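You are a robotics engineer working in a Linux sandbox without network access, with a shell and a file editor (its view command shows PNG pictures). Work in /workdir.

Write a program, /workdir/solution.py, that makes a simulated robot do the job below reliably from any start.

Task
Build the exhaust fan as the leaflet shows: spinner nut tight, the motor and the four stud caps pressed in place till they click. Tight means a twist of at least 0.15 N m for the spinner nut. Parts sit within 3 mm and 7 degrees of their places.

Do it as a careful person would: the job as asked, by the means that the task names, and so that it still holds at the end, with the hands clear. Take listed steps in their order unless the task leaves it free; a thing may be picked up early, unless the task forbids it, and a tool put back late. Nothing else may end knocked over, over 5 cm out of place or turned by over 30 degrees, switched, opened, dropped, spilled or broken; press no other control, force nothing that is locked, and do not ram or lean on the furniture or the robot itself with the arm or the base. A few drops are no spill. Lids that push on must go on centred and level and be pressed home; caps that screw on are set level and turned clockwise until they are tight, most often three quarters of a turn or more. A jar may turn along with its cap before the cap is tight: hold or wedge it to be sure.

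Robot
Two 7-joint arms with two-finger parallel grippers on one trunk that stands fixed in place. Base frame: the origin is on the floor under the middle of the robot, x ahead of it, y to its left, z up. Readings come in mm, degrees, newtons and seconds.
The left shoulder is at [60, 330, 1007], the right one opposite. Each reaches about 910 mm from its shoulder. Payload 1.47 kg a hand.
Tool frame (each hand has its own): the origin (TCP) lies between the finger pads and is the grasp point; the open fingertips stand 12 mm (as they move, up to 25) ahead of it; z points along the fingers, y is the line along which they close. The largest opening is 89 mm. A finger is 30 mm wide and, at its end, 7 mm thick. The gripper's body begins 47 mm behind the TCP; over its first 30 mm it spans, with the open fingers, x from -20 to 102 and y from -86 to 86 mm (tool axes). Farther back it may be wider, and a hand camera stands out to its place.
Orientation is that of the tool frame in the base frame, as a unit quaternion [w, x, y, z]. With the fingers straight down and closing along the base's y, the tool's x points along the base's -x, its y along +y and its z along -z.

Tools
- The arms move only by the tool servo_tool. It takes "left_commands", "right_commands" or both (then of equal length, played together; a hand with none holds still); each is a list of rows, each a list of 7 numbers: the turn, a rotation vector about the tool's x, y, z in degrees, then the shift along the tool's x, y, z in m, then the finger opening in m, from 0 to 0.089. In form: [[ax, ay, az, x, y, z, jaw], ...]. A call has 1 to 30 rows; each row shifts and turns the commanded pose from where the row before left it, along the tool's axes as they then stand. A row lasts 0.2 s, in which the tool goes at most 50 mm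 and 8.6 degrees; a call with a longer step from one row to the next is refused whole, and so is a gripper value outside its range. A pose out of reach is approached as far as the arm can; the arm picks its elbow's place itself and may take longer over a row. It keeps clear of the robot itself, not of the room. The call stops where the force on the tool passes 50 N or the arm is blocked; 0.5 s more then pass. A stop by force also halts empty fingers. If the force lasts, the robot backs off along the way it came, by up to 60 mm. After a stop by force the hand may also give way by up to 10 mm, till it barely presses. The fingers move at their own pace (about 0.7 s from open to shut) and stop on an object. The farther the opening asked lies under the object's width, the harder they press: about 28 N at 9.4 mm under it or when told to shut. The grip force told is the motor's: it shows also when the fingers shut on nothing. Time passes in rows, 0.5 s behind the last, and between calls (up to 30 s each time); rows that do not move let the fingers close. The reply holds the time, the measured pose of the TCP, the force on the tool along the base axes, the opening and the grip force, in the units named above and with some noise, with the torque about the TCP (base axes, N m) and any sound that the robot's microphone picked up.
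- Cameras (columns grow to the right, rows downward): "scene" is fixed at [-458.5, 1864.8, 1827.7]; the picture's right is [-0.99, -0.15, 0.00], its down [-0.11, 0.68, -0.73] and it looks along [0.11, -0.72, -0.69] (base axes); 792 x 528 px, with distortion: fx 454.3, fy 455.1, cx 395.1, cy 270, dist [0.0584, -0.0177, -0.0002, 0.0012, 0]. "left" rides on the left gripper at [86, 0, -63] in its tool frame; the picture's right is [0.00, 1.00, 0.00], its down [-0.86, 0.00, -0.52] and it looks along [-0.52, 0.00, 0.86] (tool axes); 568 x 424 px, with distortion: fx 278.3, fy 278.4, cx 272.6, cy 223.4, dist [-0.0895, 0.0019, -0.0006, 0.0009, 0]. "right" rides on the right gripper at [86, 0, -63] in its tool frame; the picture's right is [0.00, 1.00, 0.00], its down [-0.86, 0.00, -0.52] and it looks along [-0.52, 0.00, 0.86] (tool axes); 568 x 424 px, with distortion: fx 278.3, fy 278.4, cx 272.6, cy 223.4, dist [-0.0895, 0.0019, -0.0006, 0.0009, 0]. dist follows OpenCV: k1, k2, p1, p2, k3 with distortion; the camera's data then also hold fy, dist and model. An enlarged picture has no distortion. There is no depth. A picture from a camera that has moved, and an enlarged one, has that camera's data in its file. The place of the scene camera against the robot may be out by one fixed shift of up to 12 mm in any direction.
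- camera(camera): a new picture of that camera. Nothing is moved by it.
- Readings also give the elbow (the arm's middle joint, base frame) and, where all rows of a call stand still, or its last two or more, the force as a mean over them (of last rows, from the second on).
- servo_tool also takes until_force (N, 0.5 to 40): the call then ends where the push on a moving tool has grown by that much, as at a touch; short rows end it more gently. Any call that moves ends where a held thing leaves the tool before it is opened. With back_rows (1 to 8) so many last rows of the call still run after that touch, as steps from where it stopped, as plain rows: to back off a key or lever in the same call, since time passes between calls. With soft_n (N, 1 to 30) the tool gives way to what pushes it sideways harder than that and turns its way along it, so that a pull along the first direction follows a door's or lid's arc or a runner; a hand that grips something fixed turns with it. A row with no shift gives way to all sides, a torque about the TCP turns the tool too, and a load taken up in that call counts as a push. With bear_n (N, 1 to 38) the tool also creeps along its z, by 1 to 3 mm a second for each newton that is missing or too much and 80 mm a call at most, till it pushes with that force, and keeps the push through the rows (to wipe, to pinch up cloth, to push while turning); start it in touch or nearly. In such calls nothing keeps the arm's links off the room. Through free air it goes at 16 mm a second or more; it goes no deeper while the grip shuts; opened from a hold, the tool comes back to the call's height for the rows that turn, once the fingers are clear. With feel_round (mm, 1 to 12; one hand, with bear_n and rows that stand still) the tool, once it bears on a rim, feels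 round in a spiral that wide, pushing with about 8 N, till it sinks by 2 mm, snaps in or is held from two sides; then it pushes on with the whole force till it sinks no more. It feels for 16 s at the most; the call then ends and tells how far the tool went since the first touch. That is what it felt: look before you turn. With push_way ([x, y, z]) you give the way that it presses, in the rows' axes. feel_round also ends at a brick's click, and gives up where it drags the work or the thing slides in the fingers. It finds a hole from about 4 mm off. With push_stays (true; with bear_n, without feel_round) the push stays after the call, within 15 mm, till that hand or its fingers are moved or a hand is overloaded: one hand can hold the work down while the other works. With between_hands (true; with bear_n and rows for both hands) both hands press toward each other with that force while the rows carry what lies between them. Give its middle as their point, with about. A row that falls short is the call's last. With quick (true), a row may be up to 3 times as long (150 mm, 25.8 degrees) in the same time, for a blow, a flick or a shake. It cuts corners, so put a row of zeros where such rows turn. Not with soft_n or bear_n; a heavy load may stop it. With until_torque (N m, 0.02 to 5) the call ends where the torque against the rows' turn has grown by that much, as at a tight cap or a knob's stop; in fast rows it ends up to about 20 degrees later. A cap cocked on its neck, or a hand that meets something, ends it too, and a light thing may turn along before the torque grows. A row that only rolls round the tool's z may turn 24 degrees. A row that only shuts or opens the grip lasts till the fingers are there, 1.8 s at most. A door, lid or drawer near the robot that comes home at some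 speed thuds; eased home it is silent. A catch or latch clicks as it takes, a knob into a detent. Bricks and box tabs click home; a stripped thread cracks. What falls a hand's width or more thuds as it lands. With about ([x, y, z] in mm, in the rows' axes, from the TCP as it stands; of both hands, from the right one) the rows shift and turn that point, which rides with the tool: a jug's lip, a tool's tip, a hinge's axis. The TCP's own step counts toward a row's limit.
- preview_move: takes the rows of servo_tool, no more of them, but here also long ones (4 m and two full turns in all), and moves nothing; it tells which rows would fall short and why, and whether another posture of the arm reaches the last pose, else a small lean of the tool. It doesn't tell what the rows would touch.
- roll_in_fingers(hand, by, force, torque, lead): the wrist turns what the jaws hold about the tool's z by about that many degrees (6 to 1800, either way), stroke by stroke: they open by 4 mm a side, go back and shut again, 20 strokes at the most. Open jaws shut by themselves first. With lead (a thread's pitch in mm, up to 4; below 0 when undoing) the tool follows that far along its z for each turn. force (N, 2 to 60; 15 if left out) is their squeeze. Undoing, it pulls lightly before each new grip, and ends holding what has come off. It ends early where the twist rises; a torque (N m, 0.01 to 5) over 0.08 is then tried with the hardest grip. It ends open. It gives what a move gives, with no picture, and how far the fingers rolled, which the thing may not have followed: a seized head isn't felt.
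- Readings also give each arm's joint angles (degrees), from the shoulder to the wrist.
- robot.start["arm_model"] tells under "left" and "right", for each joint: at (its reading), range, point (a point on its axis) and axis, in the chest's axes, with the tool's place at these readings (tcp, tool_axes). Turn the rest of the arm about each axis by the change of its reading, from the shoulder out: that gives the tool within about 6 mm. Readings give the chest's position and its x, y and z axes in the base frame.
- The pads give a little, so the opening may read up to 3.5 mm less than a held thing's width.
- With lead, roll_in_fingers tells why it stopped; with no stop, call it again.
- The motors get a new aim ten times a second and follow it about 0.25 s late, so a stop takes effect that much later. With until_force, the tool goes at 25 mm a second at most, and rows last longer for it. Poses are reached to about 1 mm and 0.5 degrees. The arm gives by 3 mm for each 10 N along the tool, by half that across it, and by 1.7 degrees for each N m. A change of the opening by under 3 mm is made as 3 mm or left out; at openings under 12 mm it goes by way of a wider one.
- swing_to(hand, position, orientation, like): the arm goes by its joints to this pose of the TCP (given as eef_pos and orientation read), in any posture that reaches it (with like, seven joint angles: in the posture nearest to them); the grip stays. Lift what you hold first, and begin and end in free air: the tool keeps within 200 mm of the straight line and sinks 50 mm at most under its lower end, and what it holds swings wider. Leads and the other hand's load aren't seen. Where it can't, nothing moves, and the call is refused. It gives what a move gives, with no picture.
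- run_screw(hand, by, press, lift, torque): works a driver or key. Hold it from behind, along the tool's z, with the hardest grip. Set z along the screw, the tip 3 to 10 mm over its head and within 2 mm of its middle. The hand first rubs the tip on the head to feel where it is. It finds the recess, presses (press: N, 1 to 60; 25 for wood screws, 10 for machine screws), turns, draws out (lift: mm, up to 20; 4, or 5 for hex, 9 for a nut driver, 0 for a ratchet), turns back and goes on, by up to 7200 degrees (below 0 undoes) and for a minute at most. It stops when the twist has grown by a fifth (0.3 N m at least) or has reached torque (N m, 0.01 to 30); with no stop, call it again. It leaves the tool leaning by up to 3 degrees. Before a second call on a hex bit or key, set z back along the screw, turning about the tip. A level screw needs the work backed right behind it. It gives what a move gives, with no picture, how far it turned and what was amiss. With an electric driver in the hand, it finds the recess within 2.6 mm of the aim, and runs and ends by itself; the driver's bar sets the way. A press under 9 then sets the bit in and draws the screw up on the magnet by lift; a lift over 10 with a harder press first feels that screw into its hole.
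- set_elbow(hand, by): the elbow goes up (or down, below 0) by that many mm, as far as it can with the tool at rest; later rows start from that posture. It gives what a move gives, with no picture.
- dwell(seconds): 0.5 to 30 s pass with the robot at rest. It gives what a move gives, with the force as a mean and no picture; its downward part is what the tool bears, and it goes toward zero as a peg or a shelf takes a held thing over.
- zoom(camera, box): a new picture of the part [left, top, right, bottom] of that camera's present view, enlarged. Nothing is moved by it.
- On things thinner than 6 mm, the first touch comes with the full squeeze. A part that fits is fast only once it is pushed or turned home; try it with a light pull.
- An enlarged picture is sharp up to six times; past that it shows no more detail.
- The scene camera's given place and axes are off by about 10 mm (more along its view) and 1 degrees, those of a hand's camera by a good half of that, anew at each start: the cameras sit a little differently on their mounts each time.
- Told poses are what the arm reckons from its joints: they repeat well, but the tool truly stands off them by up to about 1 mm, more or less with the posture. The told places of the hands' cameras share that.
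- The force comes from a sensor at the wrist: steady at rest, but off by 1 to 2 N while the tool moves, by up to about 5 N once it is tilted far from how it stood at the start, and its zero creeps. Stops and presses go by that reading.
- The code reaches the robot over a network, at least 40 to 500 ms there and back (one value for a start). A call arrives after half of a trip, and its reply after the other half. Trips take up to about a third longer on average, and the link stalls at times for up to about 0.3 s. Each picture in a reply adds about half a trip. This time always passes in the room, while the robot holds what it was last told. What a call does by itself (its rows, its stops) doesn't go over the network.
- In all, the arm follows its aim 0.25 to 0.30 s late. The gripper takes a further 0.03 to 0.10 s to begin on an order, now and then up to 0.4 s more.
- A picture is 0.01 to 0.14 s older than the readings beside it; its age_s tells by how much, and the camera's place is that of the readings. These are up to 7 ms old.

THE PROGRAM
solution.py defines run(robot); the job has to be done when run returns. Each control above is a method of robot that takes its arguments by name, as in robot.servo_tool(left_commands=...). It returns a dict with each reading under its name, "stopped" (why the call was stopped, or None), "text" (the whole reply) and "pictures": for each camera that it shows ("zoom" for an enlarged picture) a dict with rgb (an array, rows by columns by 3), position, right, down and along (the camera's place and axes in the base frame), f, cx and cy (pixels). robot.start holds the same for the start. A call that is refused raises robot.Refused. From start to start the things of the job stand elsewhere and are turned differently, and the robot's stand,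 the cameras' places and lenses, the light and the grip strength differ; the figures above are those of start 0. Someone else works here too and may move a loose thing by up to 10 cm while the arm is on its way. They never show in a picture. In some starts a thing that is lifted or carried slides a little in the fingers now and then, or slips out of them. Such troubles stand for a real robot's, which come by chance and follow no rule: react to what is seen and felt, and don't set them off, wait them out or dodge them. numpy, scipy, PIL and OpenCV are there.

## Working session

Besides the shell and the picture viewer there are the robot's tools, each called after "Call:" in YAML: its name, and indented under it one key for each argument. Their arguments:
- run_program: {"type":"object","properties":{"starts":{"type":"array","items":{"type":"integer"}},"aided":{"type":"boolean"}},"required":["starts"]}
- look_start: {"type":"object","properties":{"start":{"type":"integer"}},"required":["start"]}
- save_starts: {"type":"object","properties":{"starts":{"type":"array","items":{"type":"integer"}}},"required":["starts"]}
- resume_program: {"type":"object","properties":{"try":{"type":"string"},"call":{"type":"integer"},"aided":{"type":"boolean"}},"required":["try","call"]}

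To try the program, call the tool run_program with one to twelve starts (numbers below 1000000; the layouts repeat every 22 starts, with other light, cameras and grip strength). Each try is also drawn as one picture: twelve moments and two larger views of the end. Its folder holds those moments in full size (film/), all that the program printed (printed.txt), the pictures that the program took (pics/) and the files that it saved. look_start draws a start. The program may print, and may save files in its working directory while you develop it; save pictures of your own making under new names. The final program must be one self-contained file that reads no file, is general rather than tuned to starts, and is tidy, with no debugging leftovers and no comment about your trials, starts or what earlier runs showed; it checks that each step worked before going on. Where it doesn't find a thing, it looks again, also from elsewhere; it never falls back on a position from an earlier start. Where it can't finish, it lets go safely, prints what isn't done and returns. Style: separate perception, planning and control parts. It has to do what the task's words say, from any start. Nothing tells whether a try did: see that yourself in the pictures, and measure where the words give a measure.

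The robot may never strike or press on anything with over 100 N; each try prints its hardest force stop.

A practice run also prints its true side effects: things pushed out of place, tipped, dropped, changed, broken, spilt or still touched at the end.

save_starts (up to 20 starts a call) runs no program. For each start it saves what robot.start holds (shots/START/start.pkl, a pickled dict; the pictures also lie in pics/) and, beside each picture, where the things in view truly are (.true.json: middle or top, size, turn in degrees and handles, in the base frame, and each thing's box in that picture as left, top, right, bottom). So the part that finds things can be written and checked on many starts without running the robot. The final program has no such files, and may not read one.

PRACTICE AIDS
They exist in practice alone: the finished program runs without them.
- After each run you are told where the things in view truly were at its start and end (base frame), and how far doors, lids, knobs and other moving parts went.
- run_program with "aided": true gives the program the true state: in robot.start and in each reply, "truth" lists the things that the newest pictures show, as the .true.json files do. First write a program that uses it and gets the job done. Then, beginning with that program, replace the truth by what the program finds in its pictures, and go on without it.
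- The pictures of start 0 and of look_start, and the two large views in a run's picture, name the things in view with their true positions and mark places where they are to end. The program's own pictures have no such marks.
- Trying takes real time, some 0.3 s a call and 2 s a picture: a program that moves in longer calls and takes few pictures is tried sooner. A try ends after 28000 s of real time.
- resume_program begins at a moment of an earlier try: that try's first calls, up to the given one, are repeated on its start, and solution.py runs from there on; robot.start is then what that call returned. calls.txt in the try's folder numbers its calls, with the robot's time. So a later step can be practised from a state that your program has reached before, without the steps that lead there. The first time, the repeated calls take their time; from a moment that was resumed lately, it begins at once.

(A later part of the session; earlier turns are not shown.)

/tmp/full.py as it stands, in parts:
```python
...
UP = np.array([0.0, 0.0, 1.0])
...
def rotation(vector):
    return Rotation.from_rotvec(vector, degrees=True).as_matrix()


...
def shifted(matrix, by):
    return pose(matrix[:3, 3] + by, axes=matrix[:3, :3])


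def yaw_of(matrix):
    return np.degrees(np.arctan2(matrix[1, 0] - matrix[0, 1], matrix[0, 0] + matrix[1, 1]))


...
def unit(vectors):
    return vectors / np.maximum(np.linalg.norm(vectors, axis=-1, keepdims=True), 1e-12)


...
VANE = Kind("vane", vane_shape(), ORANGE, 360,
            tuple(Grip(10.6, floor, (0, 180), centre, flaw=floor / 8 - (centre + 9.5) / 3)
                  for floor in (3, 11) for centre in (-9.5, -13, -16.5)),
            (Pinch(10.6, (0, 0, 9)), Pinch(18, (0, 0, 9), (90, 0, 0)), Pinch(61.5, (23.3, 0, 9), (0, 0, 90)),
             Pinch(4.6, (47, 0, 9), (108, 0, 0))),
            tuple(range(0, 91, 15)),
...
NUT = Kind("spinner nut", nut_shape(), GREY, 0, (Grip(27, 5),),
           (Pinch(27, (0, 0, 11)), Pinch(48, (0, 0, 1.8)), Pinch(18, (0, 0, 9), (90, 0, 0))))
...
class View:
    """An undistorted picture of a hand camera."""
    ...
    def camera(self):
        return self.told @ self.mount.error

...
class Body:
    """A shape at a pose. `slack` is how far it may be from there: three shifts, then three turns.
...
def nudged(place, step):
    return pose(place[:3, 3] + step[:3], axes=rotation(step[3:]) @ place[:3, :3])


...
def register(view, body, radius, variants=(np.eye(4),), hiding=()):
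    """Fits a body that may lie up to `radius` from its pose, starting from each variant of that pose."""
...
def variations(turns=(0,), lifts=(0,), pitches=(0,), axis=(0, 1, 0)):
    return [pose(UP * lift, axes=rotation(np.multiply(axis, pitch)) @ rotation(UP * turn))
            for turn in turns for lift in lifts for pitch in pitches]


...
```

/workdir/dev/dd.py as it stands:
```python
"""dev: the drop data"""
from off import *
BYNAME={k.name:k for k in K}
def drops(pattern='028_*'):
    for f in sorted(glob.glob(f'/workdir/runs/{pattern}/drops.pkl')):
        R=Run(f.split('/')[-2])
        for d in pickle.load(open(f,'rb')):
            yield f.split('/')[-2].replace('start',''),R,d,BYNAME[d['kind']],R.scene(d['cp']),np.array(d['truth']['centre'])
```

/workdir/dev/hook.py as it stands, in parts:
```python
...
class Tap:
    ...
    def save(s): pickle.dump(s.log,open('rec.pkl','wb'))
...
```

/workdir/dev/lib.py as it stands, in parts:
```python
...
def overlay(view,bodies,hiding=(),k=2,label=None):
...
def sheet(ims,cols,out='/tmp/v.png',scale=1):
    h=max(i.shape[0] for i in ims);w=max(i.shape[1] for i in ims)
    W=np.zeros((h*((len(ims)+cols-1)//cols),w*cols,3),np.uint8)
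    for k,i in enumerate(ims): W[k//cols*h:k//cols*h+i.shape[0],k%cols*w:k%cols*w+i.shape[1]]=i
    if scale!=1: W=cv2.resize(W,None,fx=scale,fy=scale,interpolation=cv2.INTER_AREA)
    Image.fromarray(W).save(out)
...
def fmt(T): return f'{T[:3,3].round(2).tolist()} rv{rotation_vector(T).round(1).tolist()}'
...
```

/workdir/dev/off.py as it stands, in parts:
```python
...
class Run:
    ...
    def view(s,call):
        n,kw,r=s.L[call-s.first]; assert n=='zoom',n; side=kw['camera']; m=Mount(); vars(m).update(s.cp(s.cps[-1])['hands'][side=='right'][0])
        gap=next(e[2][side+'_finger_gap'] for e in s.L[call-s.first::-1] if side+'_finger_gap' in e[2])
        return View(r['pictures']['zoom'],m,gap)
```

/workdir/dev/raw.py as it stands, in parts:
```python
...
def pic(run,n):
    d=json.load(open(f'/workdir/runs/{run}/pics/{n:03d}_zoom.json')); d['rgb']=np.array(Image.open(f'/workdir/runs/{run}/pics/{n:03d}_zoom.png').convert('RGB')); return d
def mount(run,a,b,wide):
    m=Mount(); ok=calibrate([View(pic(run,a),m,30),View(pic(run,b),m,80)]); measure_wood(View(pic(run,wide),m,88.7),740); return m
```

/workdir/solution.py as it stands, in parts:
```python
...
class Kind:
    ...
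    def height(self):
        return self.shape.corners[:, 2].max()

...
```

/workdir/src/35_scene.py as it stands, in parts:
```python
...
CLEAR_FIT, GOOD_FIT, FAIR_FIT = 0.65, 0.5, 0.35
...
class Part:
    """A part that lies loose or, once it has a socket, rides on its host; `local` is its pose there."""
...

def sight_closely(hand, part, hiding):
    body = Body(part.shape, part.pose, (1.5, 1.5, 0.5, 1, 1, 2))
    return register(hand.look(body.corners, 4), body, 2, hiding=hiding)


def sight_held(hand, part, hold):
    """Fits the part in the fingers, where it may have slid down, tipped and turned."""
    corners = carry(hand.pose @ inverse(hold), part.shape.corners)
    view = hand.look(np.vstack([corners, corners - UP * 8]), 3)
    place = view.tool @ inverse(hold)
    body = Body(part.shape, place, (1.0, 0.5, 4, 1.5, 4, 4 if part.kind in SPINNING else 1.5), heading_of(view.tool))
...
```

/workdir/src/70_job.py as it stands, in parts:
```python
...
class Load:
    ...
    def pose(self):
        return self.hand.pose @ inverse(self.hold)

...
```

View /tmp/v.png

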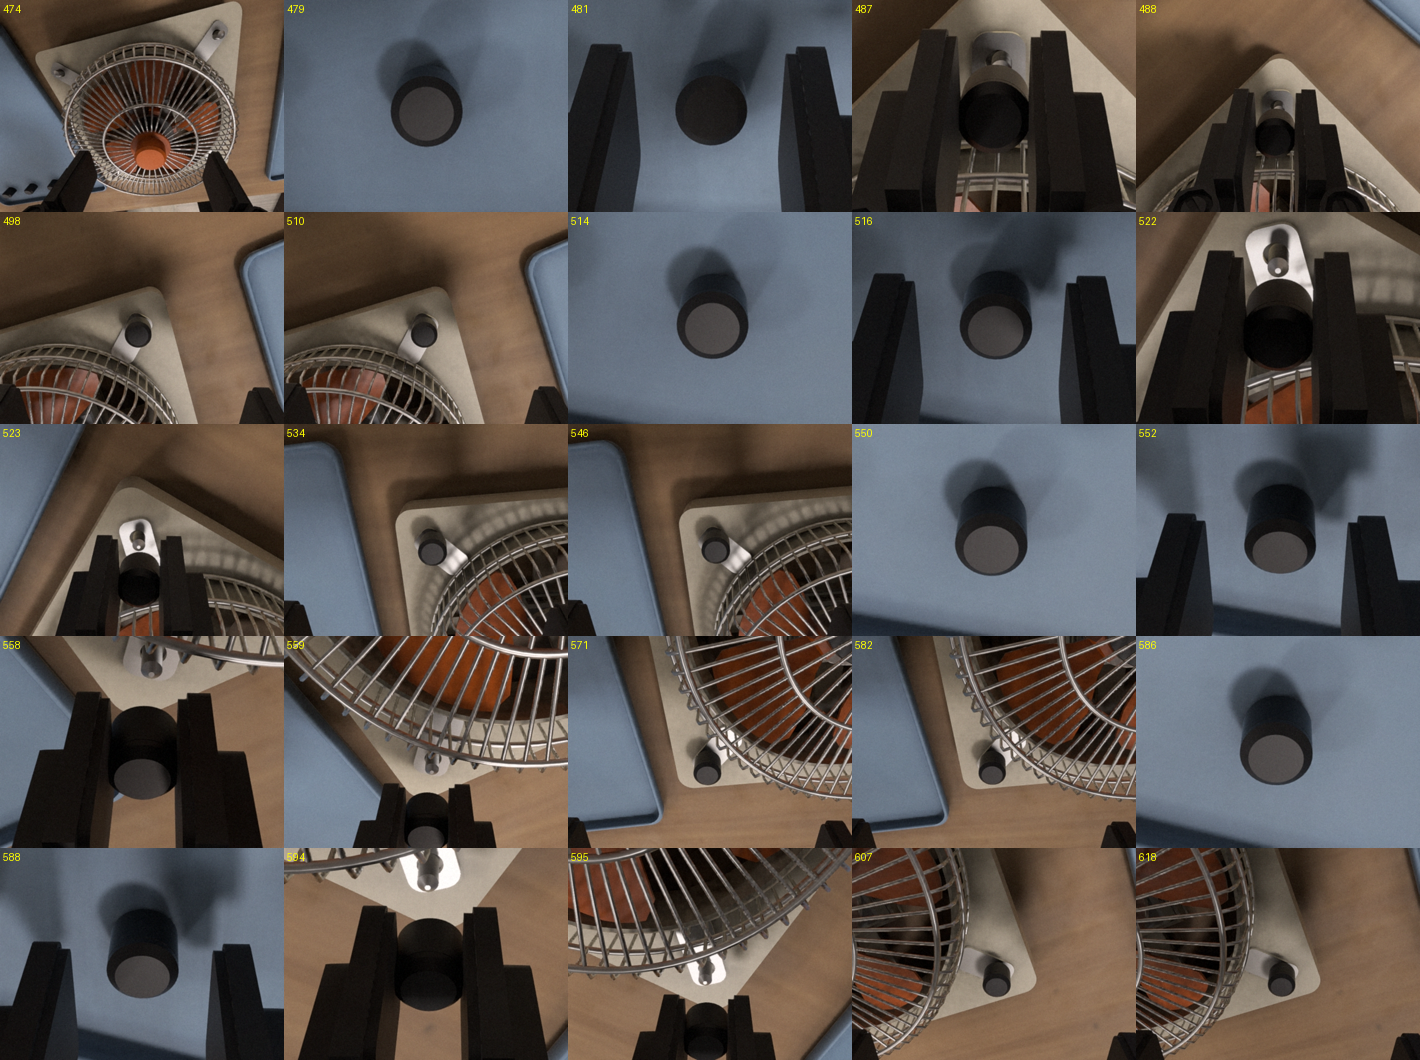

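View /tmp/v2.png

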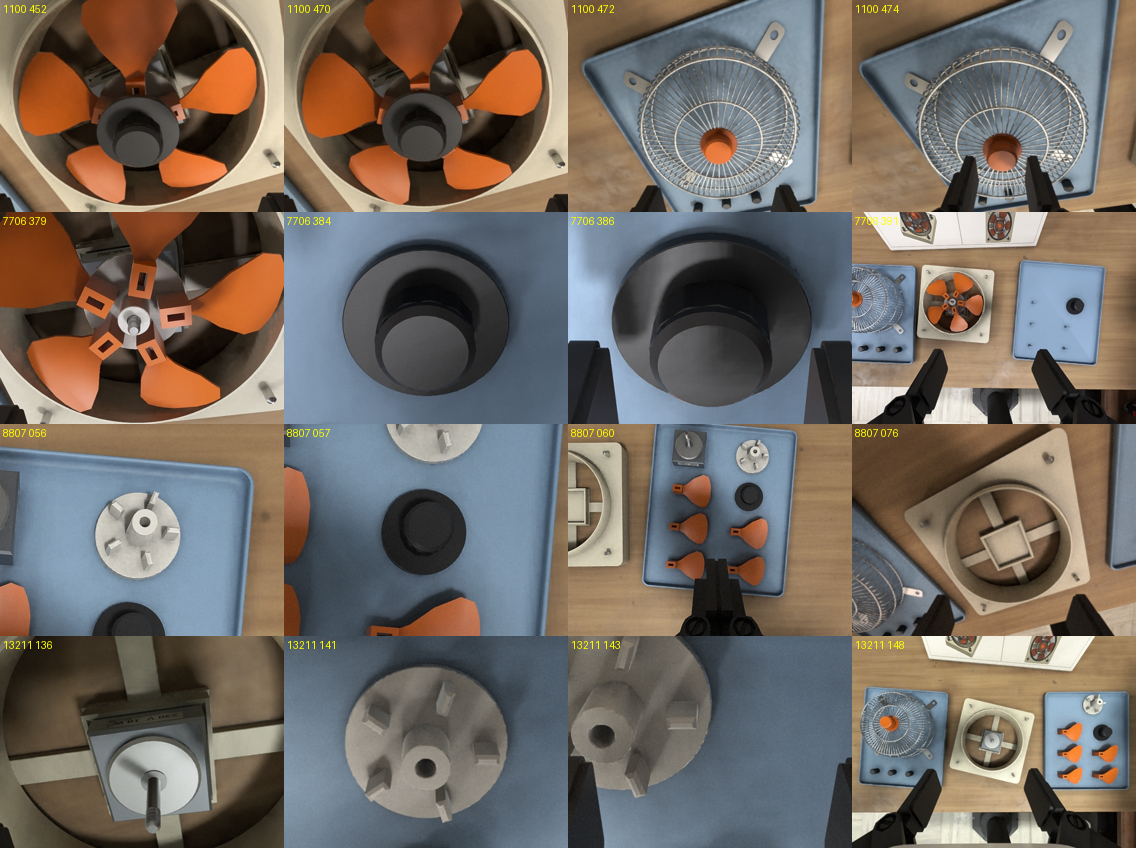

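```bash
cd /workdir; python - <<'EOF'
from PIL import Image,ImageDraw
import glob
def before(r,n,k):
    fs=[f for f in sorted(glob.glob(f'/workdir/runs/039_start{r}/pics/*zoom.png')) if int(f.split('/')[-1][:3])<=n]
    return fs[-k:]
rows=[before(1100,619,4),before(8807,152,4),before(5504,455,4)]
w,h=284,212
W=Image.new('RGB',(w*4,h*3))
for a,row in enumerate(rows):
    for b,f in enumerate(row):
        i=Image.open(f).convert('RGB').resize((w,h)); ImageDraw.Draw(i).text((3,3),f.split('/')[-3][9:]+' '+f.split('/')[-1][:3],fill=(255,255,0)); W.paste(i,(b*w,a*h))
W.save('/tmp/v2.png')
EOF
cat dev/raw.py; cat dev/off.py
```

```text
"""dev: offline access to a run of the plain program (pictures only)"""
import os,sys; sys.path.insert(0,'/workdir/dev')
from lib import *
np.set_printoptions(suppress=True,linewidth=200,precision=2)
def pic(run,n):
    d=json.load(open(f'/workdir/runs/{run}/pics/{n:03d}_zoom.json')); d['rgb']=np.array(Image.open(f'/workdir/runs/{run}/pics/{n:03d}_zoom.png').convert('RGB')); return d
def mount(run,a,b,wide):
    m=Mount(); ok=calibrate([View(pic(run,a),m,30),View(pic(run,b),m,80)]); measure_wood(View(pic(run,wide),m,88.7),740); return m
"""dev: offline access to a run"""
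import os,sys; sys.path.insert(0,'/workdir/dev')
from lib import *
np.set_printoptions(suppress=True,linewidth=200,precision=2)
K=[FRAME,HUB,VANE,GUARD,MOTOR,NUT,CAP]
class Run:
    def __init__(s,name):
        s.dir=glob.glob(f'/workdir/runs/{name}*')[0]; s.L=pickle.load(open(s.dir+'/rec.pkl','rb'))
        s.cps=sorted(int(f.split('_')[-1][:-4]) for f in glob.glob(s.dir+'/cp_*.pkl'))
        first=[l for l in open(s.dir+'/log.txt') if l[:4].strip().isdigit()][0]; n=next(i for i,e in enumerate(s.L) if i and e[0]!='zoom'); s.first=int(first[:4])-n
    def cp(s,call): return pickle.load(open(f'{s.dir}/cp_{call}.pkl','rb'))
    def scene(s,call):
        d=s.cp(call); S=Scene(); S.table=d['table']; vars(S.chart).update(d['chart']); S.parts=[Part(K[p[0]],p[1]) for p in d['parts']]
        for p,(_,_,h,k,f) in zip(S.parts,d['parts']):
            if h is not None: p.host=S.parts[h]
            if k is not None: p.socket=SOCKETS[k]
            p.checked,p.fast,p.efforts,p.faulty=f[:4]
        return S
    def view(s,call):
        n,kw,r=s.L[call-s.first]; assert n=='zoom',n; side=kw['camera']; m=Mount(); vars(m).update(s.cp(s.cps[-1])['hands'][side=='right'][0])
        gap=next(e[2][side+'_finger_gap'] for e in s.L[call-s.first::-1] if side+'_finger_gap' in e[2])
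        return View(r['pictures']['zoom'],m,gap)
```

View /tmp/v2.png

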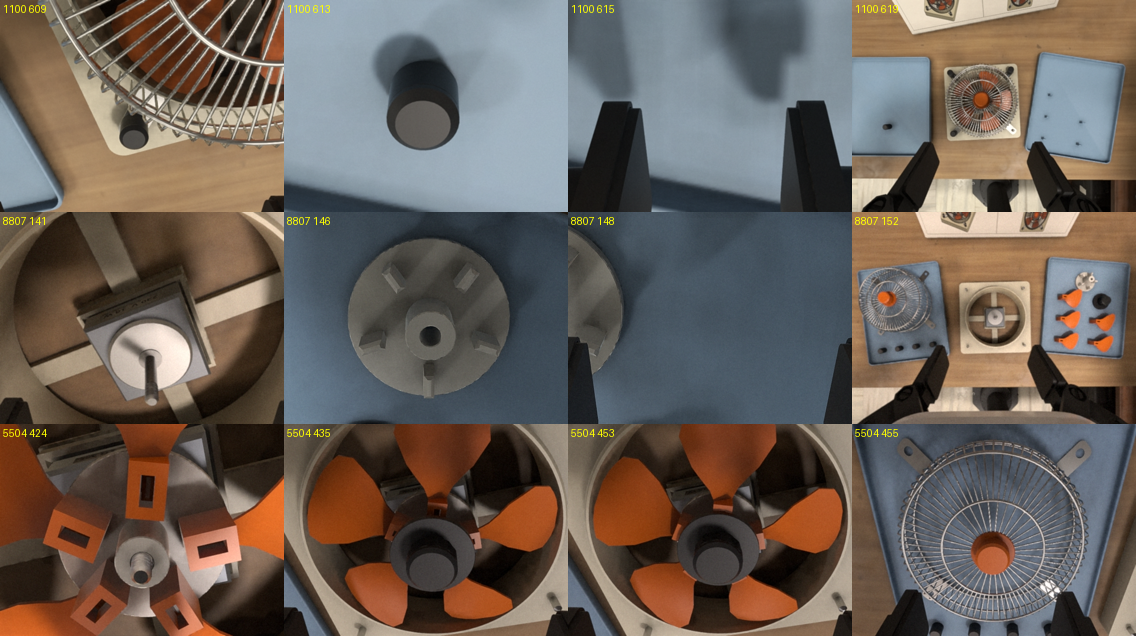

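```bash
cd /workdir/dev; ls ../runs/039_start7706/pics | grep png | head -8 | tr '\n' ' '; ls ../runs/039_start7706/pics | grep png | awk -F_ '$1>410 && $1<440' | tr '\n' ' '; cat > /tmp/n1.py <<'EOF'
from raw import *
R='039_start7706'
ns=sorted(int(f.split('/')[-1][:3]) for f in glob.glob(f'/workdir/runs/{R}/pics/*zoom.png'))
m=mount(R,ns[2],ns[3],48); print(fmt(m.error))
ims=[]
later=[n for n in ns if 413<n<432]
for first,second in ((384,386),):
    v=View(pic(R,first),m,70)
    b=Body(NUT.shape,pose([724,-152,744]),(12,12,3,1.5,1.5,8))
    b=register(v,b,12,variations((0,),(-5,-2.5,0,2.5,5))); print(first,b.support,fmt(b.pose)); ims.append(overlay(v,[b],k=1))
    v=View(pic(R,second),m,39)
    c=register(v,Body(NUT.shape,b.pose,(1.5,1.5,.5,1,1,2)),2); print(second,c.support,fmt(c.pose)); ims.append(overlay(v,[c],k=1))
    c=register(v,Body(NUT.shape,b.pose,(12,12,3,1.5,1.5,8)),12,variations((0,),(-5,-2.5,0,2.5,5))); print('wide',c.support,fmt(c.pose)); ims.append(overlay(v,[c],k=1))
sheet(ims,3,scale=.8)
EOF
PYTHONPATH=. python /tmp/n1.py
```

```text
000_left.png 000_right.png 000_scene.png 006_zoom.png 009_zoom.png 015_zoom.png 019_zoom.png 021_zoom.png 413_zoom.png 415_zoom.png 416_zoom.png 418_zoom.png 423_zoom.png 427_zoom.png 431_zoom.png 436_zoom.png Traceback (most recent call last):
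  File "/tmp/n1.py", line 1, in <module>
    from raw import *
  File "/workdir/dev/raw.py", line 3, in <module>
    from lib import *
  File "/workdir/dev/lib.py", line 6, in <module>
    exec(compile(SRC,'/tmp/built_%d.py'%os.getuid(),'exec'))
    ~~~~^^^^^^^^^^^^^^^^^^^^^^^^^^^^^^^^^^^^^^^^^^^^^^^^^^^^
  File "/tmp/built_1000.py", line 21, in <module>
    import cv2
ModuleNotFoundError: No module named 'cv2'
```

View /tmp/v.png

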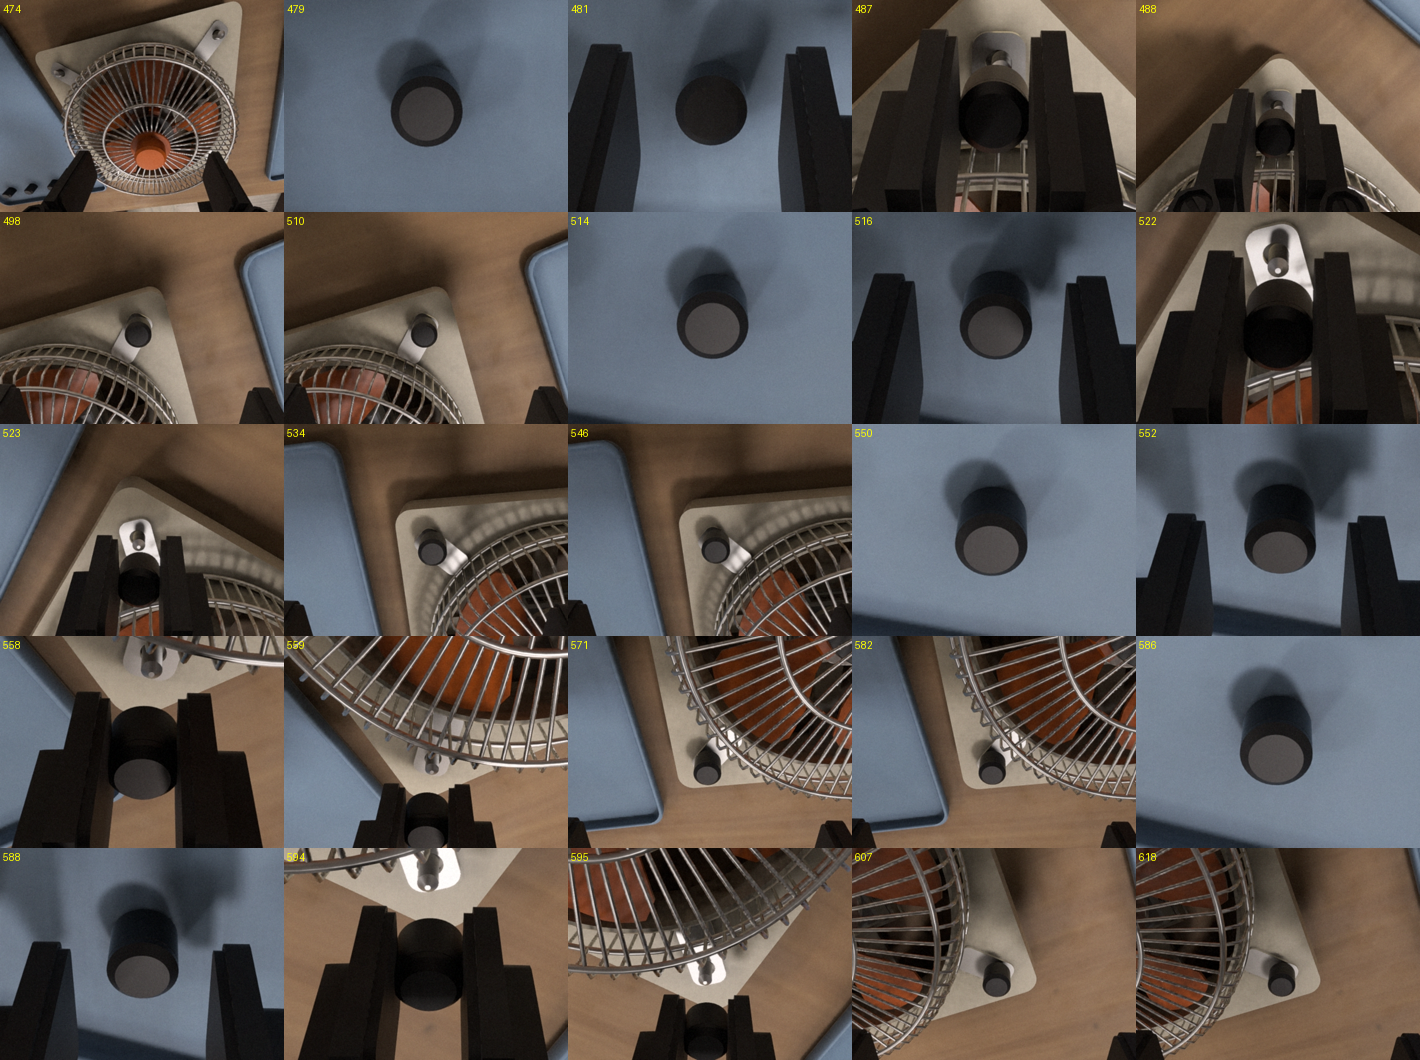

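```bash
cd /workdir/dev; cp /tmp/n1.py t_.py; python t_.py
```

```text
[2.25, 2.2, 1.37] rv[-0.0, 0.6, -0.1]
384 0.793673358386076 [723.07, -151.41, 745.64] rv[0.1, -0.1, 2.7]
386 0.4892661958882956 [723.26, -151.4, 745.39] rv[-0.0, -0.5, 2.6]
wide 0.8103061478603663 [722.02, -151.85, 744.05] rv[-0.0, 0.1, 3.1]
```

View /tmp/v.png

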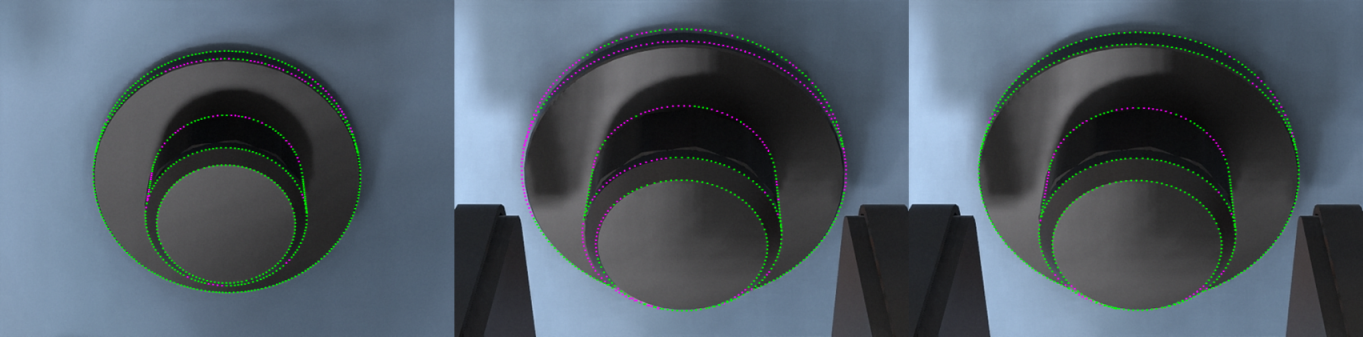

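```bash
cd /workdir/dev; cat > t_.py <<'EOF'
from off import *
import re,collections
NM={k.name.split()[-1]:k for k in K}
D=collections.defaultdict(list)
for d in sorted(glob.glob('/workdir/runs/037_*')):
    R=Run(d.split('/')[-1]); lines=open(d+'/log.txt').read().split('\n')
    calls=[int(os.path.basename(f)[1:5]) for f in sorted(glob.glob(d+'/o*_closely_*.jpg'))]
    k=0
    for i,l in enumerate(lines):
        if ' SEE closely' not in l: continue
        call=calls[k]; k+=1; kind=NM[l.split()[2]]
        m=re.search(r'(\[.*?\]) yaw (\S+) lean (\S+) d (\[.*\])',l); p,yaw,lean,dd=eval(m[1]),float(m[2]),float(m[3]),np.array(eval(m[4]))
        P=pose(p,yaw)
        if lean>6:
            if kind is not VANE: continue
            r=VANE.rest[0][:3,:3]; P=pose(p,axes=rotation(UP*(yaw-yaw_of(VANE.rest[0])))@r)
        prior=nudged(P,-dd); v=R.view(call)
        for off in (0,1.5,-1.5):
            eye=v.camera[:3,3]; ray=unit(prior[:3,3]-eye)
            mk=lambda:Body(kind.shape,shifted(prior,ray/ray[2]*off),(1.5,1.5,.5,1,1,2))
            a=register(v,mk(),2); b=register(v,mk(),2,variations(lifts=(-1.5,0,1.5)))
            D[kind.name,off].append((a.support,b.support,np.linalg.norm(a.pose[:3,3]-P[:3,3]),np.linalg.norm(b.pose[:3,3]-P[:3,3])))
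for k,v in sorted(D.items()):
    v=np.array(v); print(k,len(v),'min support old/new',v[:,:2].min(0),'mean',v[:,:2].mean(0),'shift p50',np.median(v[:,2:],0),'max',v[:,2:].max(0))
EOF
timeout 560 python t_.py
```

```text
('guard', -1.5) 12 min support old/new [0.49 0.49] mean [0.79 0.8 ] shift p50 [1.32 1.22] max [2.53 2.53]
('guard', 0) 12 min support old/new [0.47 0.48] mean [0.81 0.81] shift p50 [0.13 0.13] max [2.34 0.31]
('guard', 1.5) 12 min support old/new [0.47 0.47] mean [0.8  0.81] shift p50 [1.33 1.33] max [2.27 2.27]
('hub', -1.5) 22 min support old/new [0.58 0.58] mean [0.66 0.68] shift p50 [1.75 1.73] max [2.09 2.09]
('hub', 0) 22 min support old/new [0.73 0.73] mean [0.81 0.81] shift p50 [0.01 0.01] max [0.05 0.05]
('hub', 1.5) 22 min support old/new [0.53 0.53] mean [0.74 0.74] shift p50 [0.91 0.91] max [1.98 1.98]
('motor', -1.5) 23 min support old/new [0.62 0.62] mean [0.74 0.75] shift p50 [1.09 1.09] max [1.44 1.44]
('motor', 0) 23 min support old/new [0.72 0.72] mean [0.83 0.83] shift p50 [0.01 0.01] max [0.03 0.03]
('motor', 1.5) 23 min support old/new [0.59 0.62] mean [0.77 0.78] shift p50 [0.99 0.99] max [1.53 1.53]
('spinner nut', -1.5) 22 min support old/new [0.52 0.52] mean [0.67 0.7 ] shift p50 [1.23 1.14] max [1.48 1.48]
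('spinner nut', 0) 22 min support old/new [0.73 0.73] mean [0.79 0.79] shift p50 [0.01 0.01] max [0.02 0.02]
('spinner nut', 1.5) 22 min support old/new [0.38 0.38] mean [0.47 0.5 ] shift p50 [1.76 1.7 ] max [2.04 2.43]
('stud cap', -1.5) 44 min support old/new [0.58 0.6 ] mean [0.82 0.82] shift p50 [1.44 1.44] max [1.94 1.93]
('stud cap', 0) 44 min support old/new [0.65 0.65] mean [0.83 0.83] shift p50 [0.03 0.03] max [0.07 0.07]
('stud cap', 1.5) 44 min support old/new [0.59 0.59] mean [0.76 0.76] shift p50 [1.61 1.61] max [2.25 2.25]
('vane', -1.5) 95 min support old/new [0.62 0.64] mean [0.82 0.83] shift p50 [1.56 1.55] max [2.36 2.07]
('vane', 0) 95 min support old/new [0.54 0.6 ] mean [0.87 0.89] shift p50 [0.09 0.09] max [2.27 0.75]
('vane', 1.5) 95 min support old/new [0.44 0.52] mean [0.75 0.79] shift p50 [1.66 1.58] max [3.81 3.59]
```

```bash
cd /workdir/dev; python - <<'EOF'
s=open('t_.py').read()
s=s.replace("b=register(v,mk(),2,variations(lifts=(-1.5,0,1.5)))","""b=a
            if a.support<CLEAR_FIT:
                o=register(v,Body(kind.shape,mk().pose,(4,4,3,1.5,1.5,4)),3,variations(lifts=(-2.5,0,2.5)))
                if o.support>a.support+.1: b=o""").replace("(0,1.5,-1.5)","(0,1.5,-1.5,2.5)")
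open('t_.py','w').write(s)
EOF
timeout 570 python t_.py
```

```text
('guard', -1.5) 12 min support old/new [0.49 0.49] mean [0.79 0.79] shift p50 [1.32 1.32] max [2.53 2.53]
('guard', 0) 12 min support old/new [0.47 0.47] mean [0.81 0.81] shift p50 [0.13 0.13] max [2.34 2.34]
('guard', 1.5) 12 min support old/new [0.47 0.47] mean [0.8 0.8] shift p50 [1.33 1.33] max [2.27 2.27]
('guard', 2.5) 12 min support old/new [0.45 0.45] mean [0.72 0.72] shift p50 [2.41 2.41] max [2.81 2.81]
('hub', -1.5) 22 min support old/new [0.58 0.65] mean [0.66 0.74] shift p50 [1.75 0.75] max [2.09 1.96]
('hub', 0) 22 min support old/new [0.73 0.73] mean [0.81 0.81] shift p50 [0.01 0.01] max [0.05 0.05]
('hub', 1.5) 22 min support old/new [0.53 0.66] mean [0.74 0.77] shift p50 [0.91 0.83] max [1.98 1.31]
('hub', 2.5) 22 min support old/new [0.41 0.68] mean [0.48 0.8 ] shift p50 [2.78 0.14] max [3.41 1.9 ]
('motor', -1.5) 23 min support old/new [0.62 0.68] mean [0.74 0.76] shift p50 [1.09 1.03] max [1.44 1.39]
('motor', 0) 23 min support old/new [0.72 0.72] mean [0.83 0.83] shift p50 [0.01 0.01] max [0.03 0.03]
('motor', 1.5) 23 min support old/new [0.59 0.68] mean [0.77 0.78] shift p50 [0.99 0.95] max [1.53 1.53]
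('motor', 2.5) 23 min support old/new [0.24 0.68] mean [0.48 0.82] shift p50 [2.55 0.09] max [3.29 2.64]
('spinner nut', -1.5) 22 min support old/new [0.52 0.65] mean [0.67 0.75] shift p50 [1.23 0.84] max [1.48 1.29]
('spinner nut', 0) 22 min support old/new [0.73 0.73] mean [0.79 0.79] shift p50 [0.01 0.01] max [0.02 0.02]
('spinner nut', 1.5) 22 min support old/new [0.38 0.73] mean [0.47 0.79] shift p50 [1.76 0.06] max [2.04 0.13]
('spinner nut', 2.5) 22 min support old/new [0.28 0.73] mean [0.36 0.79] shift p50 [3.51 0.07] max [3.78 0.16]
('stud cap', -1.5) 44 min support old/new [0.58 0.67] mean [0.82 0.82] shift p50 [1.44 1.44] max [1.94 1.66]
('stud cap', 0) 44 min support old/new [0.65 0.65] mean [0.83 0.83] shift p50 [0.03 0.03] max [0.07 0.07]
('stud cap', 1.5) 44 min support old/new [0.59 0.59] mean [0.76 0.76] shift p50 [1.61 1.61] max [2.25 2.25]
('stud cap', 2.5) 44 min support old/new [0.41 0.65] mean [0.61 0.76] shift p50 [2.85 0.31] max [3.58 3.4 ]
('vane', -1.5) 95 min support old/new [0.62 0.67] mean [0.82 0.83] shift p50 [1.56 1.55] max [2.36 2.24]
('vane', 0) 95 min support old/new [0.54 0.6 ] mean [0.87 0.89] shift p50 [0.09 0.08] max [2.27 1.93]
('vane', 1.5) 95 min support old/new [0.44 0.56] mean [0.75 0.8 ] shift p50 [1.66 1.49] max [3.81 3.28]
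('vane', 2.5) 95 min support old/new [0.34 0.54] mean [0.63 0.79] shift p50 [3.01 1.67] max [5.38 3.54]
```

```bash
cd /workdir; python - <<'EOF'
p='src/35_scene.py'; s=open(p).read()
a='''def sight_closely(hand, part, hiding):
    body = Body(part.shape, part.pose, (1.5, 1.5, 0.5, 1, 1, 2))
    return register(hand.look(body.corners, 4), body, 2, hiding=hiding)
'''
b='''def sight_closely(hand, part, hiding):
    """Fits a part that was just measured; a weak fit gives way to a clearly better one at another height."""
    view = hand.look(part.corners, 4)
    body = register(view, Body(part.shape, part.pose, (1.5, 1.5, 0.5, 1, 1, 2)), 2, hiding=hiding)
    if body.support > CLEAR_FIT:
        return body
    other = Body(part.shape, part.pose, (4, 4, 3, 1.5, 1.5, 4))
    other = register(view, other, 3, variations(lifts=(-2.5, 0, 2.5)), hiding)
    return other if other.support > body.support + 0.1 else body
'''
assert a in s; open(p,'w').write(s.replace(a,b))
EOF
cat src/*.py > solution.py; python dev/lint.py; awk 'length>120' solution.py | wc -l; cp solution.py dev/final_v3.py; diff dev/final_v2.py solution.py | wc -l
cd dev; cat > t_.py <<'EOF'
from raw import *
R='039_start7706'; m=mount(R,15,19,48)
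class H:
    def look(s,*a): return View(pic(R,386),m,39)
b=sight_closely(H(),Part(NUT,pose([723.07,-151.41,745.64])),[]); print(b.support,fmt(b.pose))
EOF
python t_.py; python -c "print([(s,s%22) for s in (20010,21022+11,22014,23027,24018,25031,26022,27035,28026,29039,30037,31026)])"
```

```text
undefined []
unused []
unused attrs set()
0
12
0.82009789418366 [722.03, -151.85, 744.07] rv[-0.0, 0.1, 1.8]
[(20010, 12), (21033, 1), (22014, 14), (23027, 15), (24018, 16), (25031, 17), (26022, 18), (27035, 19), (28026, 20), (29039, 21), (30037, 7), (31026, 6)]
```

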